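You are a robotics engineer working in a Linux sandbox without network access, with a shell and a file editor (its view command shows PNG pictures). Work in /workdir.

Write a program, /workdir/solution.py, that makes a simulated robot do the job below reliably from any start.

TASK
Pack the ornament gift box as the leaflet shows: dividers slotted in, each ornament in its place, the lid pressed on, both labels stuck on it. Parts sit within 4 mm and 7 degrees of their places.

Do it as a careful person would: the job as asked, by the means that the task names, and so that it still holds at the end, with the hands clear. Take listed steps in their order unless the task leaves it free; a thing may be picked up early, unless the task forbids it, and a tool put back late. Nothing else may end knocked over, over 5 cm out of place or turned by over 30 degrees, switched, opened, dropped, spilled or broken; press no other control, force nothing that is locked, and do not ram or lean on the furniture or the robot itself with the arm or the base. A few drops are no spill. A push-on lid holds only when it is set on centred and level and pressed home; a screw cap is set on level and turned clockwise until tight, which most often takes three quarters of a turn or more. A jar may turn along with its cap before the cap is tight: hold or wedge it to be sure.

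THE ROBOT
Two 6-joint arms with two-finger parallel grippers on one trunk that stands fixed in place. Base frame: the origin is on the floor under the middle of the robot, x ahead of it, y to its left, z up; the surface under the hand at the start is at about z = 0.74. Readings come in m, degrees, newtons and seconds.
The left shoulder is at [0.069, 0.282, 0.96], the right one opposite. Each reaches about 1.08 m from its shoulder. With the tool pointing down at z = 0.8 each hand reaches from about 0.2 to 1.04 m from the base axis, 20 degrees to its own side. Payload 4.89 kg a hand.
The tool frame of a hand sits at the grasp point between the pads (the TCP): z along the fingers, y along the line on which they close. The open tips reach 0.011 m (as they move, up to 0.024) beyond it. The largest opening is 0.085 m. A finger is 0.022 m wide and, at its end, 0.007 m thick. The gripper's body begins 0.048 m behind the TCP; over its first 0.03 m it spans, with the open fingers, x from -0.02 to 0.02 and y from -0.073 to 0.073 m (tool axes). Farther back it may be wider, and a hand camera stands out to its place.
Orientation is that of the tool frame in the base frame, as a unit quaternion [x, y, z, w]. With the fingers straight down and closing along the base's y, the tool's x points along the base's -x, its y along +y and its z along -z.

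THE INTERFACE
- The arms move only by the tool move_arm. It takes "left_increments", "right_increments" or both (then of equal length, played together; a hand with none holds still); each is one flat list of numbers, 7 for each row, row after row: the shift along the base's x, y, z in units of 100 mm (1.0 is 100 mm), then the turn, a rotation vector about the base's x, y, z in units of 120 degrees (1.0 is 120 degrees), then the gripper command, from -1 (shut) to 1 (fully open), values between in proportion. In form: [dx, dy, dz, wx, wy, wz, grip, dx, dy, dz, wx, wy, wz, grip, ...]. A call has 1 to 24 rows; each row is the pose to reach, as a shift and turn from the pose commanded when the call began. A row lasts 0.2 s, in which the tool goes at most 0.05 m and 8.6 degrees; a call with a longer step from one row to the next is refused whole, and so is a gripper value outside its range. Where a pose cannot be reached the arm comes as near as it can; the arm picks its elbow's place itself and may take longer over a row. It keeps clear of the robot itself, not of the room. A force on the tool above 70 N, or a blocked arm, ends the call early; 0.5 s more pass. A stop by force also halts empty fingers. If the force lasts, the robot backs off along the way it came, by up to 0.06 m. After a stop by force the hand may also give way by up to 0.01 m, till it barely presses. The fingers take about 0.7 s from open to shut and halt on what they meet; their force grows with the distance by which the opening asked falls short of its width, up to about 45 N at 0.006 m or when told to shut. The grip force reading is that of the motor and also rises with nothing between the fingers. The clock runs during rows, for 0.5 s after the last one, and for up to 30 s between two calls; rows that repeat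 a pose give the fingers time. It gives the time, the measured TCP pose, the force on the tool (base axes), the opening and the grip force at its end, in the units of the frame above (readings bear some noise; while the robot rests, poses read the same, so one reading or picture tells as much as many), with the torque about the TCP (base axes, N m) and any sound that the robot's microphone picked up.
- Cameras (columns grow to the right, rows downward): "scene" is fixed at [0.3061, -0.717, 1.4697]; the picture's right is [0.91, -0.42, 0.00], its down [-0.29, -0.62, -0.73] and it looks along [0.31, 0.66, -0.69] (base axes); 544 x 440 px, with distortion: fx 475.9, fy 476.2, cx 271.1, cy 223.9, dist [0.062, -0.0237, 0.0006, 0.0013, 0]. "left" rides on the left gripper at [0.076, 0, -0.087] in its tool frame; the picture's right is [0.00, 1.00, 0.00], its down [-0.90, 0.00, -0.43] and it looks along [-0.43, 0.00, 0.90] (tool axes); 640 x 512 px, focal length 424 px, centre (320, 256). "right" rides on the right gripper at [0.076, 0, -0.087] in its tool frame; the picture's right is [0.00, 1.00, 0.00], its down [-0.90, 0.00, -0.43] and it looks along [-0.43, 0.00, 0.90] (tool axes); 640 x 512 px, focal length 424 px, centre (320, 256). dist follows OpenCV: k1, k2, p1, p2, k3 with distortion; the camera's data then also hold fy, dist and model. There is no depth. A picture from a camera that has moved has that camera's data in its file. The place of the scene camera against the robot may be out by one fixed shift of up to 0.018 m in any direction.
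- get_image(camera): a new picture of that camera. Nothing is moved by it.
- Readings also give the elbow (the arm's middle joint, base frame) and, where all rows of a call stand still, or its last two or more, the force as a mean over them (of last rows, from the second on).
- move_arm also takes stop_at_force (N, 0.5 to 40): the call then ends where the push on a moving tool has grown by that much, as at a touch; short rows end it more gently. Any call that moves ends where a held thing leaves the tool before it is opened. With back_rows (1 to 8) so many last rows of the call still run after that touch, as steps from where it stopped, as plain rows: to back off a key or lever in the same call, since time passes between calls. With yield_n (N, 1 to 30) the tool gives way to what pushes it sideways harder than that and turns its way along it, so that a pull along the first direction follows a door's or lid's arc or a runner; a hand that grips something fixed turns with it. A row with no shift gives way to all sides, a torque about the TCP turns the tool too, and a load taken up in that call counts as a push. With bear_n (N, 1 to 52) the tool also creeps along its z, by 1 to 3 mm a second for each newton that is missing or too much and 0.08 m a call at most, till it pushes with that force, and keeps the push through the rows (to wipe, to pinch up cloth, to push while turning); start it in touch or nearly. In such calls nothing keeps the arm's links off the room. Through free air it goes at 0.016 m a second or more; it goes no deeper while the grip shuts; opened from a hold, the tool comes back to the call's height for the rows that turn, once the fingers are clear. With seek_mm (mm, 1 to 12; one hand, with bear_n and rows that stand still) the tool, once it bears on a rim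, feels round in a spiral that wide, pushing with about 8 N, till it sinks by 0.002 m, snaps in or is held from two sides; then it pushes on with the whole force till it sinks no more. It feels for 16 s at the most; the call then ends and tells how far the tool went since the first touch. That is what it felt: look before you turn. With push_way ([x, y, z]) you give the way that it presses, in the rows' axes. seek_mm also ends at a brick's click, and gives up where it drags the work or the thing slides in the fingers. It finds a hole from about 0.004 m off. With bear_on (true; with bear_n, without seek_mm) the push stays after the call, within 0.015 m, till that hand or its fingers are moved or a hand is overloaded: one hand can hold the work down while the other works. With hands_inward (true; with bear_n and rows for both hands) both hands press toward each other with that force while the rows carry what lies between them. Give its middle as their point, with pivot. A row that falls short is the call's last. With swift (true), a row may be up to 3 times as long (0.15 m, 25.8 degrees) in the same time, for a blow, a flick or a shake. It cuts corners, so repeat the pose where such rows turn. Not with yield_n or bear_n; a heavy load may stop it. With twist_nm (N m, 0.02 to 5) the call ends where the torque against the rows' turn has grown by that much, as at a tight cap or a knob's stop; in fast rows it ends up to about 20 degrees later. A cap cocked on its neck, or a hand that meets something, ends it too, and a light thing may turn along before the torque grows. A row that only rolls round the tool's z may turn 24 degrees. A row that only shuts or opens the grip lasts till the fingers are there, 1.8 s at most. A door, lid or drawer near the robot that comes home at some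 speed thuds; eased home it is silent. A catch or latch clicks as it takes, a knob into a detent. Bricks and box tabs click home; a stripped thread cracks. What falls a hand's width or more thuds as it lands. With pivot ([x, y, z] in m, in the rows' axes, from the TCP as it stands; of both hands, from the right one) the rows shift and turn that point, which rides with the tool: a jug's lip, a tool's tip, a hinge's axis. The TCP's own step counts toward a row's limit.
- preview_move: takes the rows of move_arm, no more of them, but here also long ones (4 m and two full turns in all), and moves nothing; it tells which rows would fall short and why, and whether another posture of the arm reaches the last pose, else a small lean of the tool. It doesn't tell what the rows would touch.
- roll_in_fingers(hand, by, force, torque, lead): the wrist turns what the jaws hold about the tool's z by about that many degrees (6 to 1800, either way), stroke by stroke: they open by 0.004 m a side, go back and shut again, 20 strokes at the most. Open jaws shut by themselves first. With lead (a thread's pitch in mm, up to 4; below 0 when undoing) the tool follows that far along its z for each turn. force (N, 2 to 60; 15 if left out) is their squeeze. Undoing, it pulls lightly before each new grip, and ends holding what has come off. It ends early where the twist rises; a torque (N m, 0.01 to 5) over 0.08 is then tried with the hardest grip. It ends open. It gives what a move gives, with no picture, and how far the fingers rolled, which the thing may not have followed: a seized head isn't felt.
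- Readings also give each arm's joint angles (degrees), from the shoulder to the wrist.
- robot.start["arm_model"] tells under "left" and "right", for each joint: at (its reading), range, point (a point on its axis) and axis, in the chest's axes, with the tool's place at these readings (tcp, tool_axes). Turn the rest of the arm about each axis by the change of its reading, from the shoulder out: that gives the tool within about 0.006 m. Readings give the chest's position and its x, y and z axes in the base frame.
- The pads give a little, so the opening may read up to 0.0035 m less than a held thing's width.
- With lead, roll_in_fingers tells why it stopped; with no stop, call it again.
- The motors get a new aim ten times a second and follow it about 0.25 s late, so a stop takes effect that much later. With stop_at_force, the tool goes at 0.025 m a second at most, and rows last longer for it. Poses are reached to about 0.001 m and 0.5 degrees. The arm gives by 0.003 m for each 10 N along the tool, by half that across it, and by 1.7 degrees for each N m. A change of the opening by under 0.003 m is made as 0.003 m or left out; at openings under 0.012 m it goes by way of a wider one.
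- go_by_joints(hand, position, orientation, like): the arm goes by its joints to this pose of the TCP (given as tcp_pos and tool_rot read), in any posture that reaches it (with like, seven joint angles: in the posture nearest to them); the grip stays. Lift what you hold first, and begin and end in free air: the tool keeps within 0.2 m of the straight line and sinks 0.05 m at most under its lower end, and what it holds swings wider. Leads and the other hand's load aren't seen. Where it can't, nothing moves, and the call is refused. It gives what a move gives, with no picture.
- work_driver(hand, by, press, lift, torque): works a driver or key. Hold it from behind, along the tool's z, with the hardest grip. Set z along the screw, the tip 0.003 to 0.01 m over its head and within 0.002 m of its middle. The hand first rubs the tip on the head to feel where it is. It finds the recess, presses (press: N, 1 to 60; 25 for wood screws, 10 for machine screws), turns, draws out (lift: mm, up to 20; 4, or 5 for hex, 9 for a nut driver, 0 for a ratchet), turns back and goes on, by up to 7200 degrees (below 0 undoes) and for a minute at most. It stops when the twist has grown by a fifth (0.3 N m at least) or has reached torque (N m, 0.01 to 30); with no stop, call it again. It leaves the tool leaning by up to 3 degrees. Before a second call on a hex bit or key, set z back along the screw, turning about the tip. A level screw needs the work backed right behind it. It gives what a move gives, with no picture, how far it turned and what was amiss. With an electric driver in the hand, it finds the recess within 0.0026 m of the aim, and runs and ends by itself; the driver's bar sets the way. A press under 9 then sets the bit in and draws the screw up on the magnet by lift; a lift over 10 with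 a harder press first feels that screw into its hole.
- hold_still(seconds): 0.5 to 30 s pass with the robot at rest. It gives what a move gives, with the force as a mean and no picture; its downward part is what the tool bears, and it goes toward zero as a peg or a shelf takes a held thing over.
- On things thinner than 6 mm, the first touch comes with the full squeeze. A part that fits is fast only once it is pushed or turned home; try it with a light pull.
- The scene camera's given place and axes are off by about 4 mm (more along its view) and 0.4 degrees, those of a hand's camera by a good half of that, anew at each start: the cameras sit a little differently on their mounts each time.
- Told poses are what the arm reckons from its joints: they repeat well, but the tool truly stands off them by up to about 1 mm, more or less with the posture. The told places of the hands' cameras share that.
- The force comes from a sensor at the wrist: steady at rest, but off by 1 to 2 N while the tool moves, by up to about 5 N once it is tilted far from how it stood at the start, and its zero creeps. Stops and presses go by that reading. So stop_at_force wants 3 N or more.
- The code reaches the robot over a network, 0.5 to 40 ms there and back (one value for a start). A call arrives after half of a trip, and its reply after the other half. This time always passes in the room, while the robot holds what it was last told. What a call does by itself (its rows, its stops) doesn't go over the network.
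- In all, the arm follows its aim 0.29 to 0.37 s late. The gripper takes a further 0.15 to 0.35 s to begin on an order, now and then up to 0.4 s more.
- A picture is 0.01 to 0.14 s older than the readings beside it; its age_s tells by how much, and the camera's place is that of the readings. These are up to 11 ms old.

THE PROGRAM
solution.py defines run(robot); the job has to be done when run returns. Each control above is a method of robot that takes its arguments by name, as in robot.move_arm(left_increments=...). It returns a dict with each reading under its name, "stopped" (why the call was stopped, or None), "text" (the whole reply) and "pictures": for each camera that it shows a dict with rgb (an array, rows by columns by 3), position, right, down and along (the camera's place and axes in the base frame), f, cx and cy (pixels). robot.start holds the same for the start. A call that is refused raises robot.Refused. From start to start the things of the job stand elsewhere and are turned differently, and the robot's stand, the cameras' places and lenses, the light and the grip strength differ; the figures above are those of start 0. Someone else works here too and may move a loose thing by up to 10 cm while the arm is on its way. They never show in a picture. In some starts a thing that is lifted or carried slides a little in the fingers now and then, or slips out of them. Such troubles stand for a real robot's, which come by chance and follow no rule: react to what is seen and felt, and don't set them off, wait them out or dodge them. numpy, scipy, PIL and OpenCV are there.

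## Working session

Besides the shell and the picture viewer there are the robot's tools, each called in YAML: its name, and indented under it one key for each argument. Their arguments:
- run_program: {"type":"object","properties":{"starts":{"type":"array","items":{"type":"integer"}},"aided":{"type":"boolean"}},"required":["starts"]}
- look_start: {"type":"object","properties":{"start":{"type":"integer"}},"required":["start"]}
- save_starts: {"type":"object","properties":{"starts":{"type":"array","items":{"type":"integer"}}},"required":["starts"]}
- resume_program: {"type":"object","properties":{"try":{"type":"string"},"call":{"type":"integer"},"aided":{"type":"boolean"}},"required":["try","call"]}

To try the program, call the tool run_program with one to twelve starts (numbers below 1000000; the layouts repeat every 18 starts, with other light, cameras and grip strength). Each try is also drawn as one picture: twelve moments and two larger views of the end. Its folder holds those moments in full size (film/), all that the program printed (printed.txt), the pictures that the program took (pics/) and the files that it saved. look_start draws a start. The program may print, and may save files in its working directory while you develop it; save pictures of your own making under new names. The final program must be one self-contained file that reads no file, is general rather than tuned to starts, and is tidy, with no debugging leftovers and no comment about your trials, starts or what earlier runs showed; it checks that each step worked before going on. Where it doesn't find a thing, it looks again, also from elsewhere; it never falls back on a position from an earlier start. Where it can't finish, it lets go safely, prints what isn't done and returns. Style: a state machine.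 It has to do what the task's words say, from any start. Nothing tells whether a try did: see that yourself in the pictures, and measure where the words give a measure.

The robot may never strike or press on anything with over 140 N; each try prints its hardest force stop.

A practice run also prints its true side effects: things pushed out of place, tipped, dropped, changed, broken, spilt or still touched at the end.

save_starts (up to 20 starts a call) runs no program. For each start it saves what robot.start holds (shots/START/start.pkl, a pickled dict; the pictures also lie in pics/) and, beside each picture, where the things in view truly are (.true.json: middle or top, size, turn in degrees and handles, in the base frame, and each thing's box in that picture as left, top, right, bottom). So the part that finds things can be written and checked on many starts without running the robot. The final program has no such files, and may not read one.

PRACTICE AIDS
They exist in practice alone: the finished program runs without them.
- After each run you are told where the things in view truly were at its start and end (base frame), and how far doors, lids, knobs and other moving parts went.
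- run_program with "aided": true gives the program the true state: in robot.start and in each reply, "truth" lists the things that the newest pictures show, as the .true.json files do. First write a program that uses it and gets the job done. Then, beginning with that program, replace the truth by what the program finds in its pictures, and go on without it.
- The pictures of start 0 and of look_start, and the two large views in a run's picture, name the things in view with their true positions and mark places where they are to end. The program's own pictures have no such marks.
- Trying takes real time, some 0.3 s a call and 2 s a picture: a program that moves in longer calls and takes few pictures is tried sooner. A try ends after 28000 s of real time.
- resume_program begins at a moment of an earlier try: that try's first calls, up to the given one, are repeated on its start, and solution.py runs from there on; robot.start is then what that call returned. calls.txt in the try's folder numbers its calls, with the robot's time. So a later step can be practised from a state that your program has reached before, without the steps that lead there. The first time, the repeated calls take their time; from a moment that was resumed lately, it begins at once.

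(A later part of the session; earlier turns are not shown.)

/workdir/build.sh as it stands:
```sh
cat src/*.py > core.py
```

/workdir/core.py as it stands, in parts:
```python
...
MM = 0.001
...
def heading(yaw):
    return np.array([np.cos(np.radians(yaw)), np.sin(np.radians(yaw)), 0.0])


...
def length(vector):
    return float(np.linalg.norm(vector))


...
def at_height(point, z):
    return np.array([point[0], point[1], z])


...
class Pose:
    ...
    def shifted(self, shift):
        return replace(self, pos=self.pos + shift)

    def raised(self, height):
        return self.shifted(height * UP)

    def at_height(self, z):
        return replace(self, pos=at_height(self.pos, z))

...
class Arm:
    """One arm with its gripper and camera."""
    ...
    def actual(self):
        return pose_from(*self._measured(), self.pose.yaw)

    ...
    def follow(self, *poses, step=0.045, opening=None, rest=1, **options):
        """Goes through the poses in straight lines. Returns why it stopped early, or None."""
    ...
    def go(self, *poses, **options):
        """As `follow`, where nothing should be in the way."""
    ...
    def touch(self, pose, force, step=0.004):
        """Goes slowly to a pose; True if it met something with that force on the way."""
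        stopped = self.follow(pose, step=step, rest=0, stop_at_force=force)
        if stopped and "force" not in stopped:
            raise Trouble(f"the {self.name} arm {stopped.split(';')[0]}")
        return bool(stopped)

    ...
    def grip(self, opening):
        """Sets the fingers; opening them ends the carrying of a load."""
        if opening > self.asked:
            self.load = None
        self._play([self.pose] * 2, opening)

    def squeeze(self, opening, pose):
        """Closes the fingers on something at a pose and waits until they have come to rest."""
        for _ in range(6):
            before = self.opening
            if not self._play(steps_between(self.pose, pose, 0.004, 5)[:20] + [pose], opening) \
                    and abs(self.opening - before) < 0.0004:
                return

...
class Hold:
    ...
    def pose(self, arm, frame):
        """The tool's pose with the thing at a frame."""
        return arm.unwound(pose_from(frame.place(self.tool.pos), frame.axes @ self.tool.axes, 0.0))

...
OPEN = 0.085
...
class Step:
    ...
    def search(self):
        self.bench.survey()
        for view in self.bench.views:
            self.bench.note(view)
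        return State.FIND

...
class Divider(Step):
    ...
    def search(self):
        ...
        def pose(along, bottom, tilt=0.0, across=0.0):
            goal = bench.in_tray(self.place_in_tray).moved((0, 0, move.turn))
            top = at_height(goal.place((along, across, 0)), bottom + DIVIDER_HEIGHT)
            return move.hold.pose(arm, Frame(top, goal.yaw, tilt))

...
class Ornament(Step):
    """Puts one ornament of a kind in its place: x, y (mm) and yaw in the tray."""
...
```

```bash
cd /workdir && cat src/50_steps.py && grep -n "^SHAPES" -A14 src/27_ornaments.py && grep -n "def tip_reach" -A6 src/*.py && grep -n "^TABLE\|^FLOOR\|^RIM\|^CRUISE" src/*.py
```

```text
# ------------------------------------------------------------------ the steps of the job

class State(Enum):
    FIND = "find"           # measure the part from close by
    SEARCH = "search"       # look over the whole table again
    PICK = "pick"
    MAKE_ROOM = "make_room"  # drag it to where the fingers can get round it
    TURN_UP = "turn_up"     # roll it until the right side is up
    SET_ASIDE = "set_aside"  # put it down where it can be taken in a better way
    HAND_OVER = "hand_over"
    PLACE = "place"
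    CHECK = "check"
    CORRECT = "correct"
    RECOVER = "recover"
    WAIT = "wait"           # for an earlier step, which has to be done again
    DONE = "done"


@dataclass
class Move:
    """How a part is to be taken and held; with `aside`, it goes there instead of to its place."""
    arm: Arm
    pick: Pose
    opening: float
    hold: Hold
    aside: Frame = None
    turn: float = 0.0       # of a part that fits both ways round


class Step:
    """One step of the leaflet. Each state is a method that returns the next state."""
    vital = True            # the later steps make no sense without it

    def __init__(self, bench, name):
        self.bench, self.name = bench, name
        self.move = None
        self.over = False
        self.flaw = None    # what is amiss with it although it is over
        self.visits = Counter()

    def search(self):
        self.bench.survey()
        for view in self.bench.views:
            self.bench.note(view)
        return State.FIND

    def recover(self):
        arm = self.bench.arm
        if arm.pose.pos[2] < CRUISE - 0.03:
            arm.retreat(arm.pose.backed(0.05))
        if arm.load is not None and arm.holds:
            return State.PLACE
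        arm.load = None
        return State.CHECK

    def judge(self, distance, angle):
        """Notes it if the part is too far from its place, in millimetres or degrees."""
        if distance > 4 or abs(angle) > 7:
            self.flaw = f"it seems to be {distance:.0f} mm and {abs(angle):.0f} degrees off its place"

    def let_go(self):
        for arm in self.bench.arms.values():
            if arm.load is not None and arm.holds:
                self.put_down(arm)

    def put_down(self, arm):
        """Puts what an arm holds on a bare part of the table."""
        bench = self.bench
        hold = Hold.of(Frame(arm.pose.pos, 0.0), arm.pose)
        blocks = np.vstack([bench.room(arm), bench.clutter()[1:]])
        for spot, yaw in itertools.product(bench.free_spots(), sorted(span(180, 30), key=abs)):
            low = hold.pose(arm, Frame(spot + 0.026 * UP, yaw))
            if bench.is_free(arm, [low], arm.opening + 0.01, blocks) and self.can_go(arm, low.at_height(CRUISE)):
                bench.travel(arm, low.at_height(CRUISE))
                arm.touch(low, 4)
                arm.grip(arm.opening + 0.01)
                arm.go(arm.pose.backed(0.05), step=0.012)
                return
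        raise Trouble("there is no room to put it down")

    def grasp_gap(self, arm, pick, opening, width, blocks):
        """How freely a hand can come down to a pick and close there."""
        return min(clearance(blocks, arm.spheres(pose, fingers)) for pose, fingers in (
            (pick, opening), (pick, width), (pick.backed(0.02), opening), (pick.backed(0.05), OPEN)))

    def can_go(self, arm, *goals):
        """Whether an arm can go to these poses one after the other."""
        path = [arm.pose]
        for goal in goals:
            way = self.bench.route(arm, goal, self.bench.room(arm), path[-1])
            if way is None:
                return False
            path += way
        return True

    def hover(self):
        """Takes the open hand to just over the pick, and a picture from there."""
        self.bench.travel(self.move.arm, self.move.pick.backed(0.05), opening=OPEN, rest=2)
        return self.move.arm.look()

    def come_down(self):
        """Goes on from `hover` to the pick."""
        arm, pick = self.move.arm, self.move.pick
        arm.grip(self.move.opening)
        arm.go(pick.backed(0.035), rest=0)
        if arm.touch(pick, 6) and length(arm.pose.pos - pick.pos) > 0.0045:
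            raise Trouble("the fingers met something on the way down")

    def take(self, squeeze, widths, points, radius):
        """Grips the part, which has spheres of that radius round its points."""
        arm = self.move.arm
        arm.squeeze(squeeze, self.move.pick)
        if not arm.holds and squeeze - 0.003 > widths[0]:
            arm.squeeze(squeeze - 0.0032, self.move.pick)
        if not (arm.holds and widths[0] < arm.opening < widths[1]):
            found = arm.opening
            arm.grip(self.move.opening)
            raise Trouble(f"the fingers closed to {found / MM:.1f} mm")
        arm.load = self.move.hold.load(points, radius)

    def lift(self):
        arm, pick = self.move.arm, self.move.pick
        arm.go(pick.backed(0.06 if arm.joints(pick.backed(0.06)) else 0.05), step=0.012, rest=0)

    def show_tray(self, pose, **options):
        """Carries the part to a pose over the tray and measures the tray from there."""
        arm = self.move.arm
        self.bench.travel(arm, pose, rest=2, **options)
        if not arm.holds:
            raise Trouble("it has slipped out of the fingers")
        view = arm.look()
        if not self.bench.track_tray(view):
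            arm.go(pose.shifted(-0.05 * heading(pose.yaw)), rest=2)
            behind = arm.look()
            arm.go(pose)
            if not self.bench.track_tray(view, behind):
                self.bench.refind_tray(arm)
                raise Trouble("the tray was not where it had been")
        return view

    def roomy_shifts(self, body, spine, blocks, reach):
        """Level shifts of a body of points that leave more room round some point of its spine; the best first."""
        blocks = blocks[blocks[:, 2] + blocks[:, 14] + blocks[:, 15] > body[:, 2].min() + 0.003]
        body = np.c_[body, np.zeros(len(body))]

        def room(shift):
            return min(0.055, max(clearance(blocks, np.r_[point + shift, 0.0][None]) for point in spine))

        least, shifts = min(clearance(blocks, body), 0.0) - 0.0015, []
        for way in bearing(spine[-1] - spine[0]) + np.arange(0, 360, 15):
            for distance in np.arange(0.004, reach, 0.004):
                shift = distance * heading(way)
                if clearance(blocks, body + np.r_[shift, 0.0]) < least:
                    break
                shifts.append((room(shift) - 0.1 * distance, shift))
        return [shift for gain, shift in sorted(shifts, key=lambda s: -s[0]) if gain > room(0.0)]

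    def drag(self, point, yaw, stroke, hold_tray, but=None):
        """Sets the shut finger tips down at a point, on a thing or behind it, and draws them sideways so that it
        slides or rolls along. False if the arms cannot do it."""
        bench = self.bench
        for lean, arm, twist in itertools.product((0, 20), bench.nearer_first(point), (0, 180)):
            blocks = np.vstack([bench.room(arm), bench.clutter(but)[1:]])
            start = arm.unwound(tips_at(point, yaw + twist, lean * heading(arm.outward(point))))
            path = [start.raised(0.003).shifted(share * stroke) for share in np.linspace(0, 1, 8)]
            if not (bench.is_free(arm, path + [path[0].raised(0.02)], 0.0, blocks)
                    and self.can_go(arm, start.raised(0.025))):
                continue
            holding = hold_tray and self.holding_tray(arm, [path[0], path[-1], path[-1].raised(0.05)])
            if holding is None:
                continue
            bench.travel(arm, start.raised(0.025), opening=0.0, rest=3)
            arm.touch(start.raised(-0.006), 3, step=0.002)
            if holding:
                bench.travel(arm.partner, holding.raised(0.01), arm.pose, opening=0.0, rest=3)
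                self.press(arm.partner)
            arm.wipe(stroke, 4)
            if holding:
                arm.partner.follow(holding.raised(0.05), step=0.01)
            bench.arm = arm
            return True
        return False

    def draw_tray_from(self, point):
        """Slides the tray a little away from a point beside it. False if there is no room for that."""
        bench, tray = self.bench, self.bench.tray
        inward = np.clip(tray.local(point), (-0.11, -0.08, 0), (0.11, 0.08, 0)) - flat(tray.local(point))
        body = tray.place(corners(span(0.112, 0.014), span(0.082, 0.0137), (-0.035,)))
        blocks = np.vstack([bench.clutter(but=tray)[1:], bench.leaflet_block()])
        for distance, way in itertools.product((0.035, 0.018), (0, 30, -30, 55, -55)):
            stroke = distance * heading(tray.yaw + bearing(inward) + way)
            if clearance(blocks, np.c_[body + stroke, np.zeros(len(body))]) > 0.006:
                for cell in tray.place(corners((0.0,), (-0.04, 0.04), (FLOOR - RIM,))):
                    if self.drag(cell - stroke / 2, tray.yaw + 90, stroke, False):
                        bench.tray = replace(tray, pos=tray.pos + stroke)
                        return True
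        return False

    def holding_tray(self, arm, poses):
        """A pose in which the other hand has its finger tips on the tray's rim, clear of an arm at these poses."""
        bench, other = self.bench, arm.partner
        blocks = np.vstack([bench.room(other, pose) for pose in poses] + [bench.clutter()])
        rim = np.vstack([corners((-0.1105, 0.1105), (-0.04, 0.04), (0.0,)),
                         corners((-0.085, 0.0, 0.085), (-0.0805, 0.0805), (0.0,))])
        points = sorted(bench.tray.place(rim), key=lambda point: length(point - other.park.pos))
        for lean, point, yaw in itertools.product((0, 20), points, span(135, 45)):
            inward = heading(bearing(poses[0].pos - point))
            pose = other.unwound(tips_at(point, other.outward(point) + yaw, lean * inward))
            if (bench.is_free(other, [pose.raised(0.01), pose.raised(0.05)], 0.0, blocks)
                    and bench.route(other, pose.raised(0.01), blocks, other.park)):
                return pose
        return None

    def press(self, arm):
        """Leans the finger tips on what is under them, with some 15 N."""
        if not arm.touch(arm.pose.raised(-0.02), 8, step=0.002):
            raise Trouble("the fingers met nothing to press on")
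        arm.follow(arm.pose.raised(-0.0065), step=0.0015, rest=4)

    def feel_top(self, arm, point, yaw, force):
        """Presses on a point with shut fingers: how much higher than expected it was found."""
        pose = arm.unwound(tips_at(point, yaw))
        self.bench.travel(arm, pose.raised(0.025), opening=0.0, rest=3)
        met = arm.touch(pose.raised(-0.009), force)
        height = arm.actual.pos[2] - pose.pos[2] if met else -np.inf
        arm.go(pose.raised(0.025), rest=0)
        return height


class Survey(Step):
    """Finds what stands on the table, and each hand camera's error on its mount."""

    def __init__(self, bench):
        super().__init__(bench, "looking over the table")

    def find(self):
        bench = self.bench
        earlier = bench.views if self.visits[State.FIND] % 2 == 0 else []
        bench.survey()
        views = earlier + bench.views
        tray_score, tray = find_tray(views)
        leaflet_score, leaflet = find_leaflet(views)
        dispenser_score, dispenser = find_dispenser(views)
        rack_score, rack = find_rack(views, RACK, tray) if tray else (0.0, None)
        if tray_score < 0.19 or min(leaflet_score, dispenser_score, rack_score) < 0.11:
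            return State.FIND
        bench.tray, bench.leaflet, bench.dispenser, bench.rack = tray, leaflet, dispenser, rack
        bench.left_wall = find_left_wall(views)
        for view in bench.views:
            bench.note(view)
        return State.CHECK

    def check(self):
        bench = self.bench
        for arm in bench.arms.values():
            views = []
            for side, height in ((-80, 0.19), (-80, 0.06), (80, 0.06), (80, 0.19)):
                yaw = arm.outward(bench.tray.pos) + side
                bench.travel(arm, Pose(bench.tray.pos + height * UP - 0.03 * heading(yaw), yaw), opening=OPEN, rest=2)
                views.append(arm.look())
            shares, frames = zip(*(fit_at_any_depth(view, TRAY_FINE, bench.tray) for view in views))
            mount, frame, error = calibrate(views, TRAY_FINE, frames)
            if min(shares) < max(0.4, 0.6 - 0.05 * self.visits[State.CHECK]) or error > 0.5 or length(mount[:3]) > 15:
                bench.refind_tray(arm)
                return State.CHECK
            arm.mount, bench.tray = mount, frame
        Lid(bench).measure()
        return State.DONE

    def recover(self):
        return State.FIND
28:SHAPES = {
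29-    "red": Shape("red", ball(17.5), 0.0175, False),
30-    "gold": Shape("gold", ball(17.5), 0.0175, False),
31-    "yarn": Shape("red", ball(16.5), 0.016, True),
32-    "cone": Shape("gold", [(-19.5, 6), (-14.5, 13), (-6.5, 15.5), (1.5, 14), (10.5, 9), (17.5, 2)],
33-                  0.0148, True, 0.008),
34-    "cinnamon": Shape("brown", [(-50, 13), (50, 13)], 0.012, gaps=0.011),
35-    "sprig": Shape("green", [(-48, 5), (-36, 12), (0, 14), (28, 13), (40, 5)], 0.014, gaps=0.007),
36-    "bow": Shape("red", ball(22.5), 0.04, True, 0.006),
37-}
38-BERRIES = MM * np.array([(-19.3, 3.4, 11), (-1.5, 4.2, 11), (5.1, -7.3, 11), (17.8, 3.2, 11), (24.3, 3.5, 11)])
39-SPECKS = {"brown": 0.003, "gold": 0.0013}       # size of the stray bits of these colours on the tray
40-BAUBLES = ("red", "gold")
41-BALLS = BAUBLES + ("yarn",)
42-
src/10_geometry.py:95:def tip_reach(opening):
src/10_geometry.py-96-    """How far the finger tips stand out beyond the TCP."""
src/10_geometry.py-97-    return float(np.interp(opening, [0.0, 0.02, 0.035, 0.05, 0.065, 0.085],
src/10_geometry.py-98-                           [0.024, 0.0238, 0.0227, 0.0207, 0.0176, 0.011]))
src/10_geometry.py-99-
src/10_geometry.py-100-
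src/10_geometry.py-101-def corners(xs, ys, zs):
src/10_geometry.py:23:TABLE = 0.74
src/10_geometry.py:24:FLOOR = TABLE + 0.004                       # inside of the tray
src/10_geometry.py:25:RIM = TABLE + 0.044
src/26_fixtures.py:50:TABLE_END = Outline([Edge((0.42, 0, 0), (0.95, 0, 0), WARMER)], 0.01)
src/40_bench.py:5:CRUISE = 0.88
```

```bash
cd /workdir && cat > solution.py <<'EOF'
import sys; sys.path.insert(0,'/workdir')
from core import *
np.set_printoptions(precision=1,suppress=True,linewidth=200)
def run(robot):
    L,R=Arm(robot,'left'),Arm(robot,'right'); L.partner,R.partner=R,L
    a=L; a.asked=.024; n=[0]
    def show(t):
        r=robot.get_image(camera='left'); n[0]+=1
        o=[(x['name'][:8],x['centre']) for x in r['truth'] if 'tray' in x['name'] or 'cinn' in x['name']]
        print(t,a.actual.pos*1000,'w %.1f'%(a.opening*1000),a.force,o)
    p=a.pose; show('start')
    for z in (.79,.782,.778,.774):
        a.touch(p.at_height(z),4); a.follow(a.pose); show('down')
    a.grip(.031); show('open')
    for z in (.778,.782,.79,.82):
        a.go(p.at_height(z),step=.008); show('up')
EOF
```

```text
(no output)
```

resume_program:
  try: "092_start53"
  call: 381
  aided: true

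```text
start 53: the program ran to its end; ended at 729 s after 23 calls; force stops 0; side effects: none; picture: runs/093_start53/film.png
truly, at the start (base frame, m): large kraft tray middle [0.579, -0.003, 0.762], turned 167.0 degrees; long divider middle [0.848, -0.025, 0.764], turned -90.0 degrees; short divider middle [0.882, -0.025, 0.764], turned -90.0 degrees; short divider middle [0.916, -0.025, 0.764], turned -90.0 degrees; red bauble middle [0.562, 0.328, 0.756], turned -78.0 degrees; red bauble middle [0.778, -0.109, 0.76], turned -148.0 degrees; gold bauble middle [0.714, 0.331, 0.765], turned -166.0 degrees; gold bauble middle [0.792, 0.446, 0.76], turned -161.0 degrees; red yarn ball middle [0.598, 0.259, 0.756], turned 158.0 degrees; red yarn ball middle [0.508, 0.153, 0.756], turned -42.0 degrees; gilded pine cone middle [0.773, 0.32, 0.759], turned 180.0 degrees; gilded pine cone middle [0.773, 0.2, 0.759], turned 0.0 degrees; berry sprig middle [0.755, -0.009, 0.754], turned -20.0 degrees; cinnamon bundle middle [0.882, 0.297, 0.756], turned -177.0 degrees; berry sprig middle [0.869, 0.202, 0.758], turned 34.0 degrees; cinnamon bundle middle [1.011, 0.273, 0.752], turned -76.0 degrees
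truly, at the end (base frame, m): large kraft tray middle [0.576, -0.002, 0.762], turned 166.0 degrees; long divider middle [0.575, -0.002, 0.762], turned 167.0 degrees; short divider middle [0.519, 0.011, 0.762], turned -104.0 degrees; short divider middle [0.63, -0.015, 0.762], turned -103.0 degrees; red bauble middle [0.674, 0.035, 0.763], turned 62.0 degrees; red bauble middle [0.476, -0.037, 0.763], turned 96.0 degrees; gold bauble middle [0.507, 0.078, 0.763], turned -79.0 degrees; gold bauble middle [0.648, -0.079, 0.763], turned 70.0 degrees; red yarn ball middle [0.652, -0.044, 0.76], turned 158.0 degrees; red yarn ball middle [0.499, 0.042, 0.76], turned -32.0 degrees; gilded pine cone middle [0.663, 0.001, 0.76], turned 75.0 degrees; gilded pine cone middle [0.487, -0.007, 0.759], turned -103.0 degrees; berry sprig middle [0.755, -0.009, 0.754], turned -20.0 degrees; cinnamon bundle middle [0.561, -0.062, 0.756], turned 166.0 degrees; berry sprig middle [0.869, 0.202, 0.758], turned 34.0 degrees; cinnamon bundle middle [0.587, 0.045, 0.756], turned 167.0 degrees
start [586.4  43.3 828.4] w 28.1 [ 0.4  0.  -0.2] [('large kr', [0.575, -0.005, 0.762]), ('cinnamon', [0.561, -0.065, 0.756]), ('cinnamon', [0.586, 0.044, 0.811])]
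down [586.6  43.5 790.2] w 28.1 [ 0.2  0.  -0.3] [('large kr', [0.575, -0.005, 0.762]), ('cinnamon', [0.561, -0.065, 0.756]), ('cinnamon', [0.586, 0.044, 0.773])]
down [586.7  43.5 782.9] w 28.1 [ 0.1 -0.1 -0.2] [('large kr', [0.575, -0.005, 0.762]), ('cinnamon', [0.561, -0.065, 0.756]), ('cinnamon', [0.586, 0.043, 0.765])]
down [586.7  43.1 778.9] w 28.1 [ 0.2  0.6 -0.2] [('large kr', [0.575, -0.005, 0.762]), ('cinnamon', [0.561, -0.065, 0.756]), ('cinnamon', [0.587, 0.043, 0.761])]
down [586.7  43.2 774.6] w 28.1 [ 0.6  0.1 -0.1] [('large kr', [0.575, -0.005, 0.762]), ('cinnamon', [0.561, -0.065, 0.756]), ('cinnamon', [0.586, 0.043, 0.757])]
open [586.7  43.2 774.6] w 31.0 [0.5 0.4 0.1] [('large kr', [0.576, -0.002, 0.762]), ('cinnamon', [0.561, -0.062, 0.756]), ('cinnamon', [0.587, 0.045, 0.756])]
up [586.6  43.1 779. ] w 31.0 [ 0.   0.7 -0.2] [('large kr', [0.576, -0.002, 0.762]), ('cinnamon', [0.561, -0.062, 0.756]), ('cinnamon', [0.587, 0.045, 0.756])]
up [586.7  43.3 782.1] w 31.0 [ 0.3  0.3 -1. ] [('large kr', [0.576, -0.002, 0.762]), ('cinnamon', [0.561, -0.062, 0.756]), ('cinnamon', [0.587, 0.045, 0.756])]
up [586.3  43.1 790.2] w 31.0 [-0.2  0.5 -0.5] [('large kr', [0.576, -0.002, 0.762]), ('cinnamon', [0.561, -0.062, 0.756]), ('cinnamon', [0.587, 0.045, 0.756])]
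up [586.4  43.3 820.9] w 31.0 [ 0.1  0.3 -1.1] [('large kr', [0.576, -0.002, 0.762]), ('cinnamon', [0.561, -0.062, 0.756]), ('cinnamon', [0.587, 0.045, 0.756])]
```

```bash
cd /workdir
cat > solution.py <<'EOF'
import sys; sys.path.insert(0,'/workdir')
from core import *
np.set_printoptions(precision=1,suppress=True,linewidth=200)
def run(robot):
    L,R=Arm(robot,'left'),Arm(robot,'right'); L.partner,R.partner=R,L
    a=L; a.asked=.024; n=[0]
    def show(t):
        r=robot.get_image(camera='left'); n[0]+=1
        o=[x['centre'][:2] for x in r['truth'] if 'tray' in x['name'] or 'cinn' in x['name']]
        print(t,'w %.1f'%(a.opening*1000),a.reading['left_grip_force'],o)
    p=a.pose
    a.touch(p.at_height(.774),4); a.follow(a.pose); show('down')
    a.grip(.0275); show('eased')
    a.grip(.031); show('open')
    a.grip(.034); show('open34')
    a.grip(.037); show('open37')
    a.grip(.040); show('open40')
    a.grip(.043); show('open43')
EOF
```

```text
(no output)
```

resume_program:
  try: "092_start53"
  call: 381
  aided: true

```text
start 53: the program ran to its end; ended at 726 s after 15 calls; force stops 0; side effects: gb tray is still touched; picture: runs/094_start53/film.png
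truly, at the start (base frame, m): large kraft tray middle [0.579, -0.003, 0.762], turned 167.0 degrees; long divider middle [0.848, -0.025, 0.764], turned -90.0 degrees; short divider middle [0.882, -0.025, 0.764], turned -90.0 degrees; short divider middle [0.916, -0.025, 0.764], turned -90.0 degrees; red bauble middle [0.562, 0.328, 0.756], turned -78.0 degrees; red bauble middle [0.778, -0.109, 0.76], turned -148.0 degrees; gold bauble middle [0.714, 0.331, 0.765], turned -166.0 degrees; gold bauble middle [0.792, 0.446, 0.76], turned -161.0 degrees; red yarn ball middle [0.598, 0.259, 0.756], turned 158.0 degrees; red yarn ball middle [0.508, 0.153, 0.756], turned -42.0 degrees; gilded pine cone middle [0.773, 0.32, 0.759], turned 180.0 degrees; gilded pine cone middle [0.773, 0.2, 0.759], turned 0.0 degrees; berry sprig middle [0.755, -0.009, 0.754], turned -20.0 degrees; cinnamon bundle middle [0.882, 0.297, 0.756], turned -177.0 degrees; berry sprig middle [0.869, 0.202, 0.758], turned 34.0 degrees; cinnamon bundle middle [1.011, 0.273, 0.752], turned -76.0 degrees
truly, at the end (base frame, m): large kraft tray middle [0.576, 0.001, 0.762], turned 166.0 degrees; long divider middle [0.575, 0.001, 0.762], turned 166.0 degrees; short divider middle [0.52, 0.014, 0.762], turned -104.0 degrees; short divider middle [0.631, -0.013, 0.762], turned -103.0 degrees; red bauble middle [0.476, -0.035, 0.763], turned 95.0 degrees; gold bauble middle [0.507, 0.08, 0.763], turned -80.0 degrees; gold bauble middle [0.65, -0.078, 0.763], turned 73.0 degrees; red yarn ball middle [0.653, -0.042, 0.76], turned 158.0 degrees; red yarn ball middle [0.5, 0.045, 0.76], turned -32.0 degrees; gilded pine cone middle [0.663, 0.003, 0.76], turned 75.0 degrees; gilded pine cone middle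 [0.488, -0.004, 0.76], turned -103.0 degrees; berry sprig middle [0.755, -0.009, 0.754], turned -20.0 degrees; cinnamon bundle middle [0.561, -0.059, 0.756], turned 166.0 degrees; berry sprig middle [0.869, 0.202, 0.758], turned 34.0 degrees; cinnamon bundle middle [0.587, 0.046, 0.756], turned 166.0 degrees; striped price label middle [0.555, -0.154, 0.78], turned -10.0 degrees
down w 28.1 18.3 [[0.575, -0.005], [0.561, -0.065], [0.587, 0.043]]
eased w 28.1 0.0 [[0.576, -0.002], [0.561, -0.061], [0.586, 0.043]]
open w 31.0 0.0 [[0.576, -0.002], [0.561, -0.061], [0.586, 0.043]]
open34 w 33.8 0.0 [[0.576, -0.002], [0.561, -0.061], [0.586, 0.043]]
open37 w 36.7 0.1 [[0.576, -0.002], [0.561, -0.061], [0.586, 0.043]]
open40 w 40.0 0.0 [[0.576, -0.001], [0.561, -0.06], [0.587, 0.045]]
open43 w 42.8 0.1 [[0.576, 0.001], [0.561, -0.059], [0.587, 0.046]]
```

```bash
cd /workdir && cat > solution.py <<'EOF'
import sys; sys.path.insert(0,'/workdir')
from core import *
np.set_printoptions(precision=1,suppress=True,linewidth=200)
def run(robot):
    L,R=Arm(robot,'left'),Arm(robot,'right'); L.partner,R.partner=R,L
    a=L; a.asked=.024; out=heading(77); last={}
    def moved():
        tr=robot.get_image(camera='scene')['truth']
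        now={(x['name'],i):np.array(x['centre']) for nm in('large kraft tray','long divider','short divider','gilded pine cone','red yarn ball') for i,x in enumerate([x for x in tr if x['name']==nm])}
        d=[(now[k]-last[k])@out for k in now if k in last and length(now[k]-last[k])<.01]; last.update(now)
        return np.mean(d) if d else 0.
    p=a.pose.at_height(.774); moved()
    a.touch(p.shifted(-.003*out).raised(.04),4); a.touch(p.shifted(-.003*out),4); a.follow(a.pose); a.grip(.031); m=moved(); print('3 inward: %.1f'%(m*1000)); p=p.shifted(m*out)
    for sq,rel in((.028,.031),(.027,.031),(.026,.031),(.025,.031),(.024,.031),(.022,.031),(0,.031),(.024,.033),(.024,.036),(.026,.0295)):
        a.go(p.shifted(-.0005*out),step=.002); a.squeeze(sq,a.pose); w,f=a.opening,a.reading['left_grip_force']; m0=moved(); a.grip(rel); m=moved(); p=p.shifted((m+m0)*out)
        print('squeeze %.0f (w %.1f, %.0f N) release %.1f (w %.1f): tray %.1f, %.1f'%(sq*1000,w*1000,f,rel*1000,a.opening*1000,m0*1000,m*1000))
        a.grip(.031)
EOF
```

```text
(no output)
```

resume_program:
  try: "092_start53"
  call: 381
  aided: true

```text
start 53: the program ran to its end; ended at 782 s after 76 calls; force stops 0; side effects: none; picture: runs/095_start53/film.png
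truly, at the start (base frame, m): large kraft tray middle [0.579, -0.003, 0.762], turned 167.0 degrees; long divider middle [0.848, -0.025, 0.764], turned -90.0 degrees; short divider middle [0.882, -0.025, 0.764], turned -90.0 degrees; short divider middle [0.916, -0.025, 0.764], turned -90.0 degrees; red bauble middle [0.562, 0.328, 0.756], turned -78.0 degrees; red bauble middle [0.778, -0.109, 0.76], turned -148.0 degrees; gold bauble middle [0.714, 0.331, 0.765], turned -166.0 degrees; gold bauble middle [0.792, 0.446, 0.76], turned -161.0 degrees; red yarn ball middle [0.598, 0.259, 0.756], turned 158.0 degrees; red yarn ball middle [0.508, 0.153, 0.756], turned -42.0 degrees; gilded pine cone middle [0.773, 0.32, 0.759], turned 180.0 degrees; gilded pine cone middle [0.773, 0.2, 0.759], turned 0.0 degrees; berry sprig middle [0.755, -0.009, 0.754], turned -20.0 degrees; cinnamon bundle middle [0.882, 0.297, 0.756], turned -177.0 degrees; berry sprig middle [0.869, 0.202, 0.758], turned 34.0 degrees; cinnamon bundle middle [1.011, 0.273, 0.752], turned -76.0 degrees
truly, at the end (base frame, m): large kraft tray middle [0.577, 0.006, 0.762], turned 167.0 degrees; long divider middle [0.576, 0.006, 0.762], turned 167.0 degrees; short divider middle [0.521, 0.019, 0.762], turned -104.0 degrees; short divider middle [0.632, -0.008, 0.762], turned -103.0 degrees; red bauble middle [0.675, 0.038, 0.763], turned 62.0 degrees; red bauble middle [0.476, -0.03, 0.763], turned 94.0 degrees; gold bauble middle [0.507, 0.085, 0.763], turned -81.0 degrees; gold bauble middle [0.651, -0.074, 0.763], turned 72.0 degrees; red yarn ball middle [0.654, -0.037, 0.76], turned 159.0 degrees; red yarn ball middle [0.501, 0.049, 0.76], turned -31.0 degrees; gilded pine cone middle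 [0.663, 0.004, 0.76], turned 75.0 degrees; gilded pine cone middle [0.489, 0.001, 0.76], turned -103.0 degrees; berry sprig middle [0.755, -0.009, 0.754], turned -20.0 degrees; cinnamon bundle middle [0.563, -0.055, 0.756], turned 166.0 degrees; berry sprig middle [0.869, 0.202, 0.758], turned 34.0 degrees; cinnamon bundle middle [0.589, 0.052, 0.756], turned 167.0 degrees
3 inward: 0.0
squeeze 28 (w 28.1, 0 N) release 31.0 (w 31.0): tray 0.0, 0.0
squeeze 27 (w 28.1, 2 N) release 31.0 (w 31.0): tray 0.0, 0.0
squeeze 26 (w 28.1, 17 N) release 31.0 (w 31.0): tray 0.0, 2.7
squeeze 25 (w 28.1, 18 N) release 31.0 (w 31.0): tray 0.0, 0.0
squeeze 24 (w 28.1, 18 N) release 31.0 (w 31.0): tray 0.0, 1.8
squeeze 22 (w 28.1, 16 N) release 31.0 (w 31.0): tray 0.0, 0.1
squeeze 0 (w 28.1, 28 N) release 31.0 (w 31.0): tray 0.0, 1.4
squeeze 24 (w 28.1, 18 N) release 33.0 (w 32.8): tray 0.0, 2.1
squeeze 24 (w 28.1, 17 N) release 36.0 (w 36.7): tray 0.1, 1.8
squeeze 26 (w 28.1, 16 N) release 29.5 (w 29.9): tray 0.0, 0.0
```

```bash
cd /workdir
cat > solution.py <<'EOF'
import sys; sys.path.insert(0,'/workdir')
from core import *
np.set_printoptions(precision=1,suppress=True,linewidth=200)
def run(robot):
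    L,R=Arm(robot,'left'),Arm(robot,'right'); L.partner,R.partner=R,L
    a=L; a.asked=.024; out=heading(77); last={}
    def moved():
        tr=robot.get_image(camera='scene')['truth']
        now={(x['name'],i):np.array(x['centre']) for nm in('large kraft tray','long divider','short divider','gilded pine cone','red yarn ball') for i,x in enumerate([x for x in tr if x['name']==nm])}
        d=[(now[k]-last[k])@out for k in now if k in last and length(now[k]-last[k])<.01]; last.update(now)
        return np.mean(d) if d else 0.
    def rows(ws,dz=0.):
        r=[]
        for k,w in enumerate(ws): r+=[0,0,dz*(k+1)/len(ws)/.1,0,0,0,w/.0425-1]
        a.reading=R.reading=robot.move_arm(left_increments=[float(x) for x in r]); a.asked=ws[-1]; a.pose=a.pose.raised(dz)
    p=a.pose.at_height(.774); moved()
    a.touch(p,4); a.follow(a.pose); a.grip(.031); p=p.shifted(moved()*out)
    ways={'plain':lambda:rows([.031]*2),'to 29.5':lambda:rows([.0295]*2),'ramp':lambda:rows(list(np.linspace(.0245,.031,14))),
          'moving':lambda:rows([.031]*5,.001),'moving ramp':lambda:rows(list(np.linspace(.0245,.031,14)),.002)}
    for name,f in ways.items():
        o=[]
        for k in range(6):
            a.go(p,step=.002); a.squeeze(.024,a.pose); f(); m=moved(); p=p.shifted(m*out); o.append('%.1f (w%.1f)'%(m*1000,a.opening*1000))
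            if a.opening<.0305: a.grip(.033 if a.opening>.029 else .0315); p=p.shifted(moved()*out)
        print(name,*o)
EOF
```

```text
(no output)
```

resume_program:
  try: "092_start53"
  call: 381
  aided: true

```text
start 53: the program ran to its end; ended at 928 s after 167 calls; force stops 0; side effects: none; picture: runs/096_start53/film.png
truly, at the start (base frame, m): large kraft tray middle [0.579, -0.003, 0.762], turned 167.0 degrees; long divider middle [0.848, -0.025, 0.764], turned -90.0 degrees; short divider middle [0.882, -0.025, 0.764], turned -90.0 degrees; short divider middle [0.916, -0.025, 0.764], turned -90.0 degrees; red bauble middle [0.562, 0.328, 0.756], turned -78.0 degrees; red bauble middle [0.778, -0.109, 0.76], turned -148.0 degrees; gold bauble middle [0.714, 0.331, 0.765], turned -166.0 degrees; gold bauble middle [0.792, 0.446, 0.76], turned -161.0 degrees; red yarn ball middle [0.598, 0.259, 0.756], turned 158.0 degrees; red yarn ball middle [0.508, 0.153, 0.756], turned -42.0 degrees; gilded pine cone middle [0.773, 0.32, 0.759], turned 180.0 degrees; gilded pine cone middle [0.773, 0.2, 0.759], turned 0.0 degrees; berry sprig middle [0.755, -0.009, 0.754], turned -20.0 degrees; cinnamon bundle middle [0.882, 0.297, 0.756], turned -177.0 degrees; berry sprig middle [0.869, 0.202, 0.758], turned 34.0 degrees; cinnamon bundle middle [1.011, 0.273, 0.752], turned -76.0 degrees
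truly, at the end (base frame, m): large kraft tray middle [0.585, 0.035, 0.762], turned 166.0 degrees; long divider middle [0.584, 0.035, 0.762], turned 166.0 degrees; short divider middle [0.528, 0.049, 0.762], turned -104.0 degrees; short divider middle [0.639, 0.021, 0.762], turned -104.0 degrees; red bauble middle [0.685, 0.067, 0.763], turned 61.0 degrees; red bauble middle [0.483, -0.003, 0.763], turned 93.0 degrees; gold bauble middle [0.511, 0.112, 0.763], turned -87.0 degrees; gold bauble middle [0.657, -0.045, 0.763], turned 71.0 degrees; red yarn ball middle [0.661, -0.01, 0.76], turned 159.0 degrees; red yarn ball middle [0.508, 0.077, 0.76], turned -31.0 degrees; gilded pine cone middle [0.67, 0.032, 0.76], turned 75.0 degrees; gilded pine cone middle [0.495, 0.029, 0.76], turned -103.0 degrees; berry sprig middle [0.755, -0.009, 0.754], turned -20.0 degrees; cinnamon bundle middle [0.569, -0.028, 0.756], turned 166.0 degrees; berry sprig middle [0.869, 0.202, 0.758], turned 34.0 degrees; cinnamon bundle middle [0.595, 0.081, 0.756], turned 166.0 degrees
plain 0.0 (w31.0) 2.4 (w31.0) 0.0 (w31.0) 2.2 (w31.0) 1.1 (w31.0) 1.5 (w31.0)
to 29.5 1.7 (w29.9) 2.4 (w29.9) 0.9 (w29.9) 1.9 (w29.9) 2.0 (w29.5) 1.8 (w29.5)
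ramp 1.9 (w31.0) 1.9 (w31.0) 1.0 (w31.0) 1.4 (w31.0) 0.9 (w31.0) 2.3 (w31.0)
moving 1.0 (w31.0) 0.0 (w31.0) 1.6 (w31.0) -0.1 (w31.0) 0.0 (w31.0) 0.1 (w31.0)
moving ramp 0.9 (w31.0) 1.5 (w31.3) 1.2 (w31.0) 1.1 (w31.0) 0.8 (w31.0) 1.0 (w31.0)
```

```bash
cd /workdir && grep "^#1[2-6]" runs/092_start53/log.txt && cat sol.sh && cat > solution.py <<'EOF'
import sys; sys.path.insert(0,'/workdir')
import harness, core
from core import *
def run(robot):
    def lower(st,put):
        a,b=st.move.arm,st.bench; last={}; inw=-np.sign(st.place_in_tray[1])*heading(b.tray.yaw+90)
        def moved():
            tr=robot.get_image(camera='scene')['truth']
            now={(x['name'],i):np.array(x['centre']) for nm in('large kraft tray','short divider','gilded pine cone','red yarn ball') for i,x in enumerate([x for x in tr if x['name']==nm])}
            d=[(now[k]-last[k])@inw for k in now if k in last and length(now[k]-last[k])<.01]; last.update(now)
            return np.mean(d) if d else 0.
        p=put.raised(-.011); moved(); a.go(p.shifted(-.004*inw).raised(.04)); a.touch(p.shifted(-.004*inw),4); a.grip(.0315); print('first',moved()*1000)
        for sq,dy,rel in((22,0,31.5),(22,1.5,31.5),(22,3,31.5),(24,1.5,31.5),(25,1.5,31.5),(26,1.5,31.5),(22,1.5,29)):
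            o=[]
            for k in range(5):
                a.go(p.shifted(-dy*MM*inw),step=.002); m0=moved(); a.squeeze(sq*MM,a.pose); w,f=a.opening,a.reading[a.name+'_grip_force']; a.grip(rel*MM); m=moved(); p=p.shifted((m+m0)*inw*(k<0)); o.append('%.1f'%(m*1000))
                p=p.shifted((m+m0)*inw)
            print('SQ',sq,'dy',dy,'rel',rel,'w %.1f f %.0f'%(w*1000,f),*o)
        raise SystemExit
    Ornament.lower=lower
    try: harness.run(robot,14,restore='/workdir/runs/092_start53/state12.pkl',last=14)
    except SystemExit: pass
    sys.stdout=sys.__stdout__
EOF
```

```text
#12 the first cinnamon bundle  @321 t=606
#13 the second cinnamon bundle  @348 t=654
#14 the first berry sprig  @392 t=738
#15 the second berry sprig  @419 t=785
#16 the lid  @443 t=830
#!/bin/sh
# sol.sh 'args'
sh /workdir/build.sh
printf "import sys; sys.path.insert(0,'/workdir')\nimport harness\ndef run(robot): harness.run(robot,$1)\n" > /workdir/solution.py
```

resume_program:
  try: "092_start53"
  call: 321
  aided: true

```text
start 53: the program ran to its end; ended at 823 s after 231 calls; force stops 0; side effects: gb sprig0 is still touched; picture: runs/097_start53/film.png
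truly, at the start (base frame, m): large kraft tray middle [0.579, -0.003, 0.762], turned 167.0 degrees; long divider middle [0.848, -0.025, 0.764], turned -90.0 degrees; short divider middle [0.882, -0.025, 0.764], turned -90.0 degrees; short divider middle [0.916, -0.025, 0.764], turned -90.0 degrees; red bauble middle [0.562, 0.328, 0.756], turned -78.0 degrees; red bauble middle [0.778, -0.109, 0.76], turned -148.0 degrees; gold bauble middle [0.714, 0.331, 0.765], turned -166.0 degrees; gold bauble middle [0.792, 0.446, 0.76], turned -161.0 degrees; red yarn ball middle [0.598, 0.259, 0.756], turned 158.0 degrees; red yarn ball middle [0.508, 0.153, 0.756], turned -42.0 degrees; gilded pine cone middle [0.773, 0.32, 0.759], turned 180.0 degrees; gilded pine cone middle [0.773, 0.2, 0.759], turned 0.0 degrees; berry sprig middle [0.755, -0.009, 0.754], turned -20.0 degrees; cinnamon bundle middle [0.882, 0.297, 0.756], turned -177.0 degrees; berry sprig middle [0.869, 0.202, 0.758], turned 34.0 degrees; cinnamon bundle middle [1.011, 0.273, 0.752], turned -76.0 degrees
truly, at the end (base frame, m): large kraft tray middle [0.578, 0.007, 0.762], turned 167.0 degrees; long divider middle [0.577, 0.007, 0.762], turned 167.0 degrees; short divider middle [0.522, 0.02, 0.762], turned -103.0 degrees; short divider middle [0.633, -0.005, 0.762], turned -102.0 degrees; red bauble middle [0.675, 0.042, 0.763], turned 63.0 degrees; red bauble middle [0.478, -0.032, 0.763], turned 95.0 degrees; gold bauble middle [0.506, 0.084, 0.763], turned -81.0 degrees; gold bauble middle [0.652, -0.07, 0.763], turned 71.0 degrees; red yarn ball middle [0.656, -0.035, 0.76], turned 159.0 degrees; red yarn ball middle [0.501, 0.05, 0.76], turned -31.0 degrees; gilded pine cone middle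 [0.664, 0.008, 0.76], turned 76.0 degrees; gilded pine cone middle [0.489, -0.001, 0.76], turned -102.0 degrees; berry sprig middle [0.569, -0.023, 0.759], turned -103.0 degrees; cinnamon bundle middle [0.882, 0.297, 0.756], turned -177.0 degrees; berry sprig middle [0.869, 0.202, 0.758], turned 34.0 degrees; cinnamon bundle middle [1.011, 0.273, 0.752], turned -76.0 degrees
```

```bash
cd /workdir && cat runs/097_start53/log.txt | cut -c1-150
```

```text
#14 the first berry sprig  @321 t=0
   find>pick @323 cpu 0
   pick>place @331 cpu 0 left lean 0 yaw 68 open 44 w 25.6 
first 0.0
SQ 22 dy 0 rel 31.5 w 25.9 f 9 0.3 1.0 1.5 0.0 0.0
SQ 22 dy 1.5 rel 31.5 w 25.6 f 10 0.9 0.6 0.0 0.0 0.0
SQ 22 dy 3 rel 31.5 w 25.9 f 8 0.0 -0.1 0.0 0.0 0.0
SQ 24 dy 1.5 rel 31.5 w 26.3 f 7 0.0 0.0 -0.1 0.0 0.1
SQ 25 dy 1.5 rel 31.5 w 27.7 f 5 -0.1 0.0 0.0 1.3 1.0
SQ 26 dy 1.5 rel 31.5 w 27.7 f 4 0.0 0.0 0.0 0.0 0.0
SQ 22 dy 1.5 rel 29 w 25.9 f 9 0.0 0.0 0.0 0.0 0.0
```

```bash
cd /workdir && cat > best.py <<'EOF'
# bauble estimate vs truth at check time
import sys,glob,re,numpy as np
np.set_printoptions(precision=1,suppress=True,linewidth=200)
A=[]
for r in sys.argv[1:]:
  for f in glob.glob('runs/%03d_*/log.txt'%int(r)):
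    k=None; first=False
    for l in open(f):
        m=re.match(r'#(\d+)',l)
        if m: k=int(m[1]); first=True
        if k in(8,9,10,11) and 'check>' in l and first:
            m=re.search(r'err \[([^\]]*)\].*TRUE \[([^\]]*)\] tilt (\S+)',l)
            if m: first=False; s={8:1,9:-1,10:1,11:-1}[k]; e=np.array(m[1].split(),float); t=np.array(m[2].split(),float); A.append((k,*e[:2],*t[:2],float(m[3])))
A=np.array(A)
for k in(8,9,10,11):
    a=A[A[:,0]==k]; print(k,len(a),'est',a[:,1:3].mean(0),a[:,1:3].std(0),'true',a[:,3:5].mean(0),a[:,3:5].std(0),'diff sd',(a[:,1:3]-a[:,3:5]).std(0),'tilt',a[:,5].mean().round(1),a[:,5].std().round(1),a[:,5].max())
print(np.sort(np.hypot(A[:,1],A[:,2]))[-12:])
EOF
python3 best.py 86 92; cat src/70_run.py; grep -n "def find_cap" -A32 src/27_ornaments.py
```

```text
8 21 est [-1.  -0.6] [0.9 0.8] true [ 1.1 -0.8] [1.1 0.9] diff sd [0.5 0.7] tilt 51.2 1.1 54.0
9 21 est [ 0.6 -0.6] [1.5 0.6] true [-1.1 -0.7] [1.6 0.7] diff sd [0.4 0.7] tilt 51.9 2.6 62.0
10 21 est [-1.2 -0.8] [1.  0.6] true [ 1.  -0.8] [1.  0.7] diff sd [0.5 0.5] tilt 51.1 0.6 52.0
11 21 est [ 0.6 -0.8] [1.  0.5] true [-1.1 -1.3] [1.1 0.8] diff sd [0.5 0.6] tilt 51.1 1.2 53.0
[2.4 2.4 2.4 2.5 2.9 2.9 3.1 3.1 3.1 3.1 3.4 3.5]


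# ------------------------------------------------------------------ the state machine

# How often one step may come to a state before it is given up; 10 for the other states.
PATIENCE = {State.SEARCH: 3, State.MAKE_ROOM: 6, State.TURN_UP: 6, State.SET_ASIDE: 6, State.RECOVER: 5}


def agenda(bench):
    """The steps in the leaflet's order."""
    ornaments = [("pine cone", "cone", 83.7, 24.8, 0), ("yarn ball", "yarn", 84, -24.8, 0),
                 ("gold bauble", "gold", 84.6, -61.3, 0), ("red bauble", "red", 84.6, 61.3, 0),
                 ("cinnamon bundle", "cinnamon", 0, 60.4, 0), ("berry sprig", "sprig", 0, 21.7, 0)]
    long = Divider(bench, "the long divider", RACK[0], 0.0)
    second = Divider(bench, "the second short divider", RACK[2], -0.0573, long)
    return [Survey(bench),
            long,
            Divider(bench, "the first short divider", RACK[1], 0.0573, long, second),
            second,
            *(Ornament(bench, f"the {which} {name}", kind, sign * x, sign * y, yaw + 90 - 90 * sign)
              for name, kind, x, y, yaw in ornaments for which, sign in (("first", 1), ("second", -1))),
            Lid(bench),
            Label(bench, "the price label", 0),
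            Label(bench, "the caution label", 1)]


def carry_out(step):
    """Runs a step from state to state, until it is done, has to wait or is given up. False if it is given up."""
    state, reason = State.FIND, "it was not found"
    while state not in (State.DONE, State.WAIT):
        step.visits[state] += 1
        if step.visits[state] > PATIENCE.get(state, 10):
            step.over, step.flaw = True, reason
            return False
        try:
            state = getattr(step, state.value)()
        except (Trouble, ValueError) as trouble:        # the latter from a fit to a picture that shows too little
            reason, state = str(trouble), State.RECOVER
            print(f"{step.name}: {reason}")
    step.over = state is State.DONE
    return True


def run(robot):
    bench = Bench(robot)
    steps = agenda(bench)
    while step := next((step for step in steps if not step.over), None):
        if not carry_out(step):
            with suppress(Trouble):
                step.let_go()
            if step.vital:
                break
    for arm in (bench.arm, bench.arm.partner):
        with suppress(Trouble):
            if arm.pose.pos[2] < arm.park.pos[2] - 0.05:
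                bench.travel(arm, arm.park, arm.partner.pose)
    undone = [f"{step.name} ({step.flaw or 'not begun'})" for step in steps if step.flaw or not step.over]
    print("Not done: " + "; ".join(undone) if undone else "The box is packed.")
185:def find_cap(view, kind, centre):
186-    """The direction from a bauble's middle to its cap; None unless the cap shows in front of the ball."""
187-    ways = sphere_points()
188-    ways = ways[squareness(view, centre, ways) > 0.45]
189-    bare = view.colours["silver"] & ~view.colours[SHAPES[kind].colour]
190-    spot = disc(0.0085 * view.scale(centre)).astype(np.float32)
191-    shares = cv2.filter2D(bare.astype(np.float32), -1, spot / spot.sum())
192-    score = view.lookup(shares, view.project(centre + 0.019 * ways))
193-    score *= view.lookup(bare, view.project(centre + 0.0175 * ways))
194-    if score.max() < 0.55:
195-        return None
196-    way = ways[score > score.max() - 0.05].mean(0)
197-    return way / length(way)
198-
199-
200-def find_low_cap(views, centre):
201-    """The score and direction of a cap on the underside, where it stands out light against the ball's shadow."""
202-    ways = sphere_points()
203-    ways = ways[(ways[:, 2] > -0.68) & (ways[:, 2] < -0.4)]
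204-    score = -0.1 * (ways[:, 2] + 0.65)
205-    for view in views:
206-        sight = (view.pos - centre) / length(view.pos - centre)
207-        radial = ways - np.outer(ways @ sight, sight)
208-        radial /= np.linalg.norm(radial, axis=1, keepdims=True)
209-
210-        def lightness(radius, angles):
211-            points = [centre + radius * radial @ turn(angle * sight) for angle in angles]
212-            return np.log(view.sample(view.smooth, view.project(points)).mean(-1) + 10)
213-
214-        cap = lightness(0.0192, span(8, 4))
215-        beside = np.minimum(*lightness(0.0192, (-21, 21)))
216-        bump = np.minimum(cap - lightness(0.023, span(8, 4)), cap - beside).clip(0, 0.3).mean(0)
217-        score += (bump - 0.02) * np.interp(np.abs(ways @ sight - 0.1), (0.4, 0.65), (1, 0))
```

```bash
cd /workdir && cat viz.py | head -30; grep -n "^#10" -A8 runs/092_start61/log.txt | cut -c1-160; ls runs/092_start61/v028* runs/092_start61/v029*; awk '$1>=284 && $1<=292' runs/092_start61/moves.txt | cut -c1-140; grep -n "def sphere_points" -A10 src/*.py
```

```text
from core import *
from geo import lp,gam
def overlay(v,O,f,measure=None,sc=1.5):
    measure=measure or measure_edges
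    m=measure(v,O,f); e=misfit(v,O,f,m)
    im=np.clip(cv2.resize(gam(v.rgb[:,:,::-1],0.7)*(0.6+0.4*v.clear[...,None]),None,fx=sc,fy=sc,interpolation=cv2.INTER_CUBIC),0,255).astype(np.uint8)
    px,_,_,seen=O.in_view(v,f.pos,f.axes)
    for p in px[seen]: cv2.circle(im,tuple(((p+.5)*sc-.5).round().astype(int)),1,(255,0,0),-1)
    for p,x in zip(m[1],e): cv2.circle(im,tuple(((p+.5)*sc-.5).round().astype(int)),1,(0,255,0) if abs(x)<.8 else (0,0,255),-1)
    return im
def sheet(ims,n,f='tmp/a.png'):
    ims=list(ims)
    while len(ims)%n: ims.append(ims[0]*0)
    cv2.imwrite(f,np.vstack([np.hstack(ims[i:i+n]) for i in range(0,len(ims),n)]))
import pickle,glob
np.set_printoptions(precision=3,suppress=True,linewidth=200)
def lv(run,n):
    d=pickle.load(open(glob.glob(f'/workdir/runs/{run:03d}_*')[0]+f'/v{n:04d}.pkl','rb')) if isinstance(run,int) else pickle.load(open(f'{run}/v{n:04d}.pkl','rb'))
    v=View(d,d['opening'],d['mount'],d['grey']); v.d=d; v.truth=d['truth']; v.pose=Pose(*d['pose']); v.tray=d['tray'] and Frame(*d['tray']); return v
def ttray(v):
    t=[x for x in v.truth or [] if 'kraft tray' in x['name']]
    return t and Frame(at_height(t[0]['centre'],RIM),v.tray.yaw+wrap(t[0]['yaw']-v.tray.yaw,180))
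def plain(v,sc=1.0): return np.clip(cv2.resize(gam(v.rgb[:,:,::-1],0.7),None,fx=sc,fy=sc,interpolation=cv2.INTER_CUBIC),0,255).astype(np.uint8)
def dots(im,v,pts,col=(0,255,0),sc=1.0,r=1):
    for p in v.project(np.atleast_2d(pts)): cv2.circle(im,tuple(((p+.5)*sc-.5).round().astype(int)),r,col,-1)
    return im
57:#10 the first red bauble  @266 t=513
58-   find>pick @268 cpu 0
59-   pick>place @276 cpu 0 left lean 50 yaw -15 open 51 w 34.8 
60-   place>check @282 cpu 0 trayerr [-0.1  1.2 -0.5]
61-   check>correct @284 cpu 0 err [-2.9 -0.   0. ] trayerr [-0.5  1.  -0.4] TRUE [-0.6 -0.3  0. ] tilt 51
62-   correct>check @290 cpu 0
63-   check>done @292 cpu 0 err [0.1 0.4 0. ] trayerr [-0.4  1.2 -0.4] TRUE [ 2.4 -0.3  0. ] tilt 61
64-#11 the second red bauble  @292 t=558
65-   find>pick @294 cpu 0
runs/092_start61/v0284.pkl
runs/092_start61/v0286.pkl
runs/092_start61/v0292.pkl
runs/092_start61/v0294.pkl
runs/092_start61/v0297.pkl
285 l t545 [608.6 106.5 837.9] F [ 0.3  0.1 -0.2] T [ 10.  50. -10.] w 85.3 rows 11 stop None 
287 l t548 [607.7 104.3 829.5] F [-0.3  0.1 -0.8] T [ 20. -50. -10.] w 0.0 rows 13 stop None 
288 l t552 [608.1 104.2 802.5] F [0.5 0.3 0.1] T [-30.  90.   0.] w 0.0 rows 16 stop 3 stopped in row 16 (left hand): the force on the tool 
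289 l t554 [607.9 109.5 802.1] F [ 0.4 -0.2  3.8] T [ 0. 50.  0.] w 0.0 rows 4 stop None 
290 l t556 [607.5 109.6 849.5] F [ 0.1  0.  -1.1] T [10. 20. 10.] w 0.0 rows 7 stop None 
291 l t558 [603.3  81.7 902.2] F [-0.2  0.  -1.2] T [-40. -40. -20.] w 84.7 rows 7 stop None 
src/27_ornaments.py:175:def sphere_points(count=3000):
src/27_ornaments.py-176-    heights, angles = np.linspace(-1, 1, count), np.arange(count) * np.pi * (3 - 5 ** 0.5)
src/27_ornaments.py-177-    return np.column_stack([np.sqrt(1 - heights ** 2) * wave(angles) for wave in (np.cos, np.sin)] + [heights])
src/27_ornaments.py-178-
src/27_ornaments.py-179-
src/27_ornaments.py-180-def squareness(view, centre, ways):
src/27_ornaments.py-181-    """The cosine between some directions from a point and that to the camera."""
src/27_ornaments.py-182-    return ways @ (view.pos - centre) / length(view.pos - centre)
src/27_ornaments.py-183-
src/27_ornaments.py-184-
src/27_ornaments.py-185-def find_cap(view, kind, centre):
```

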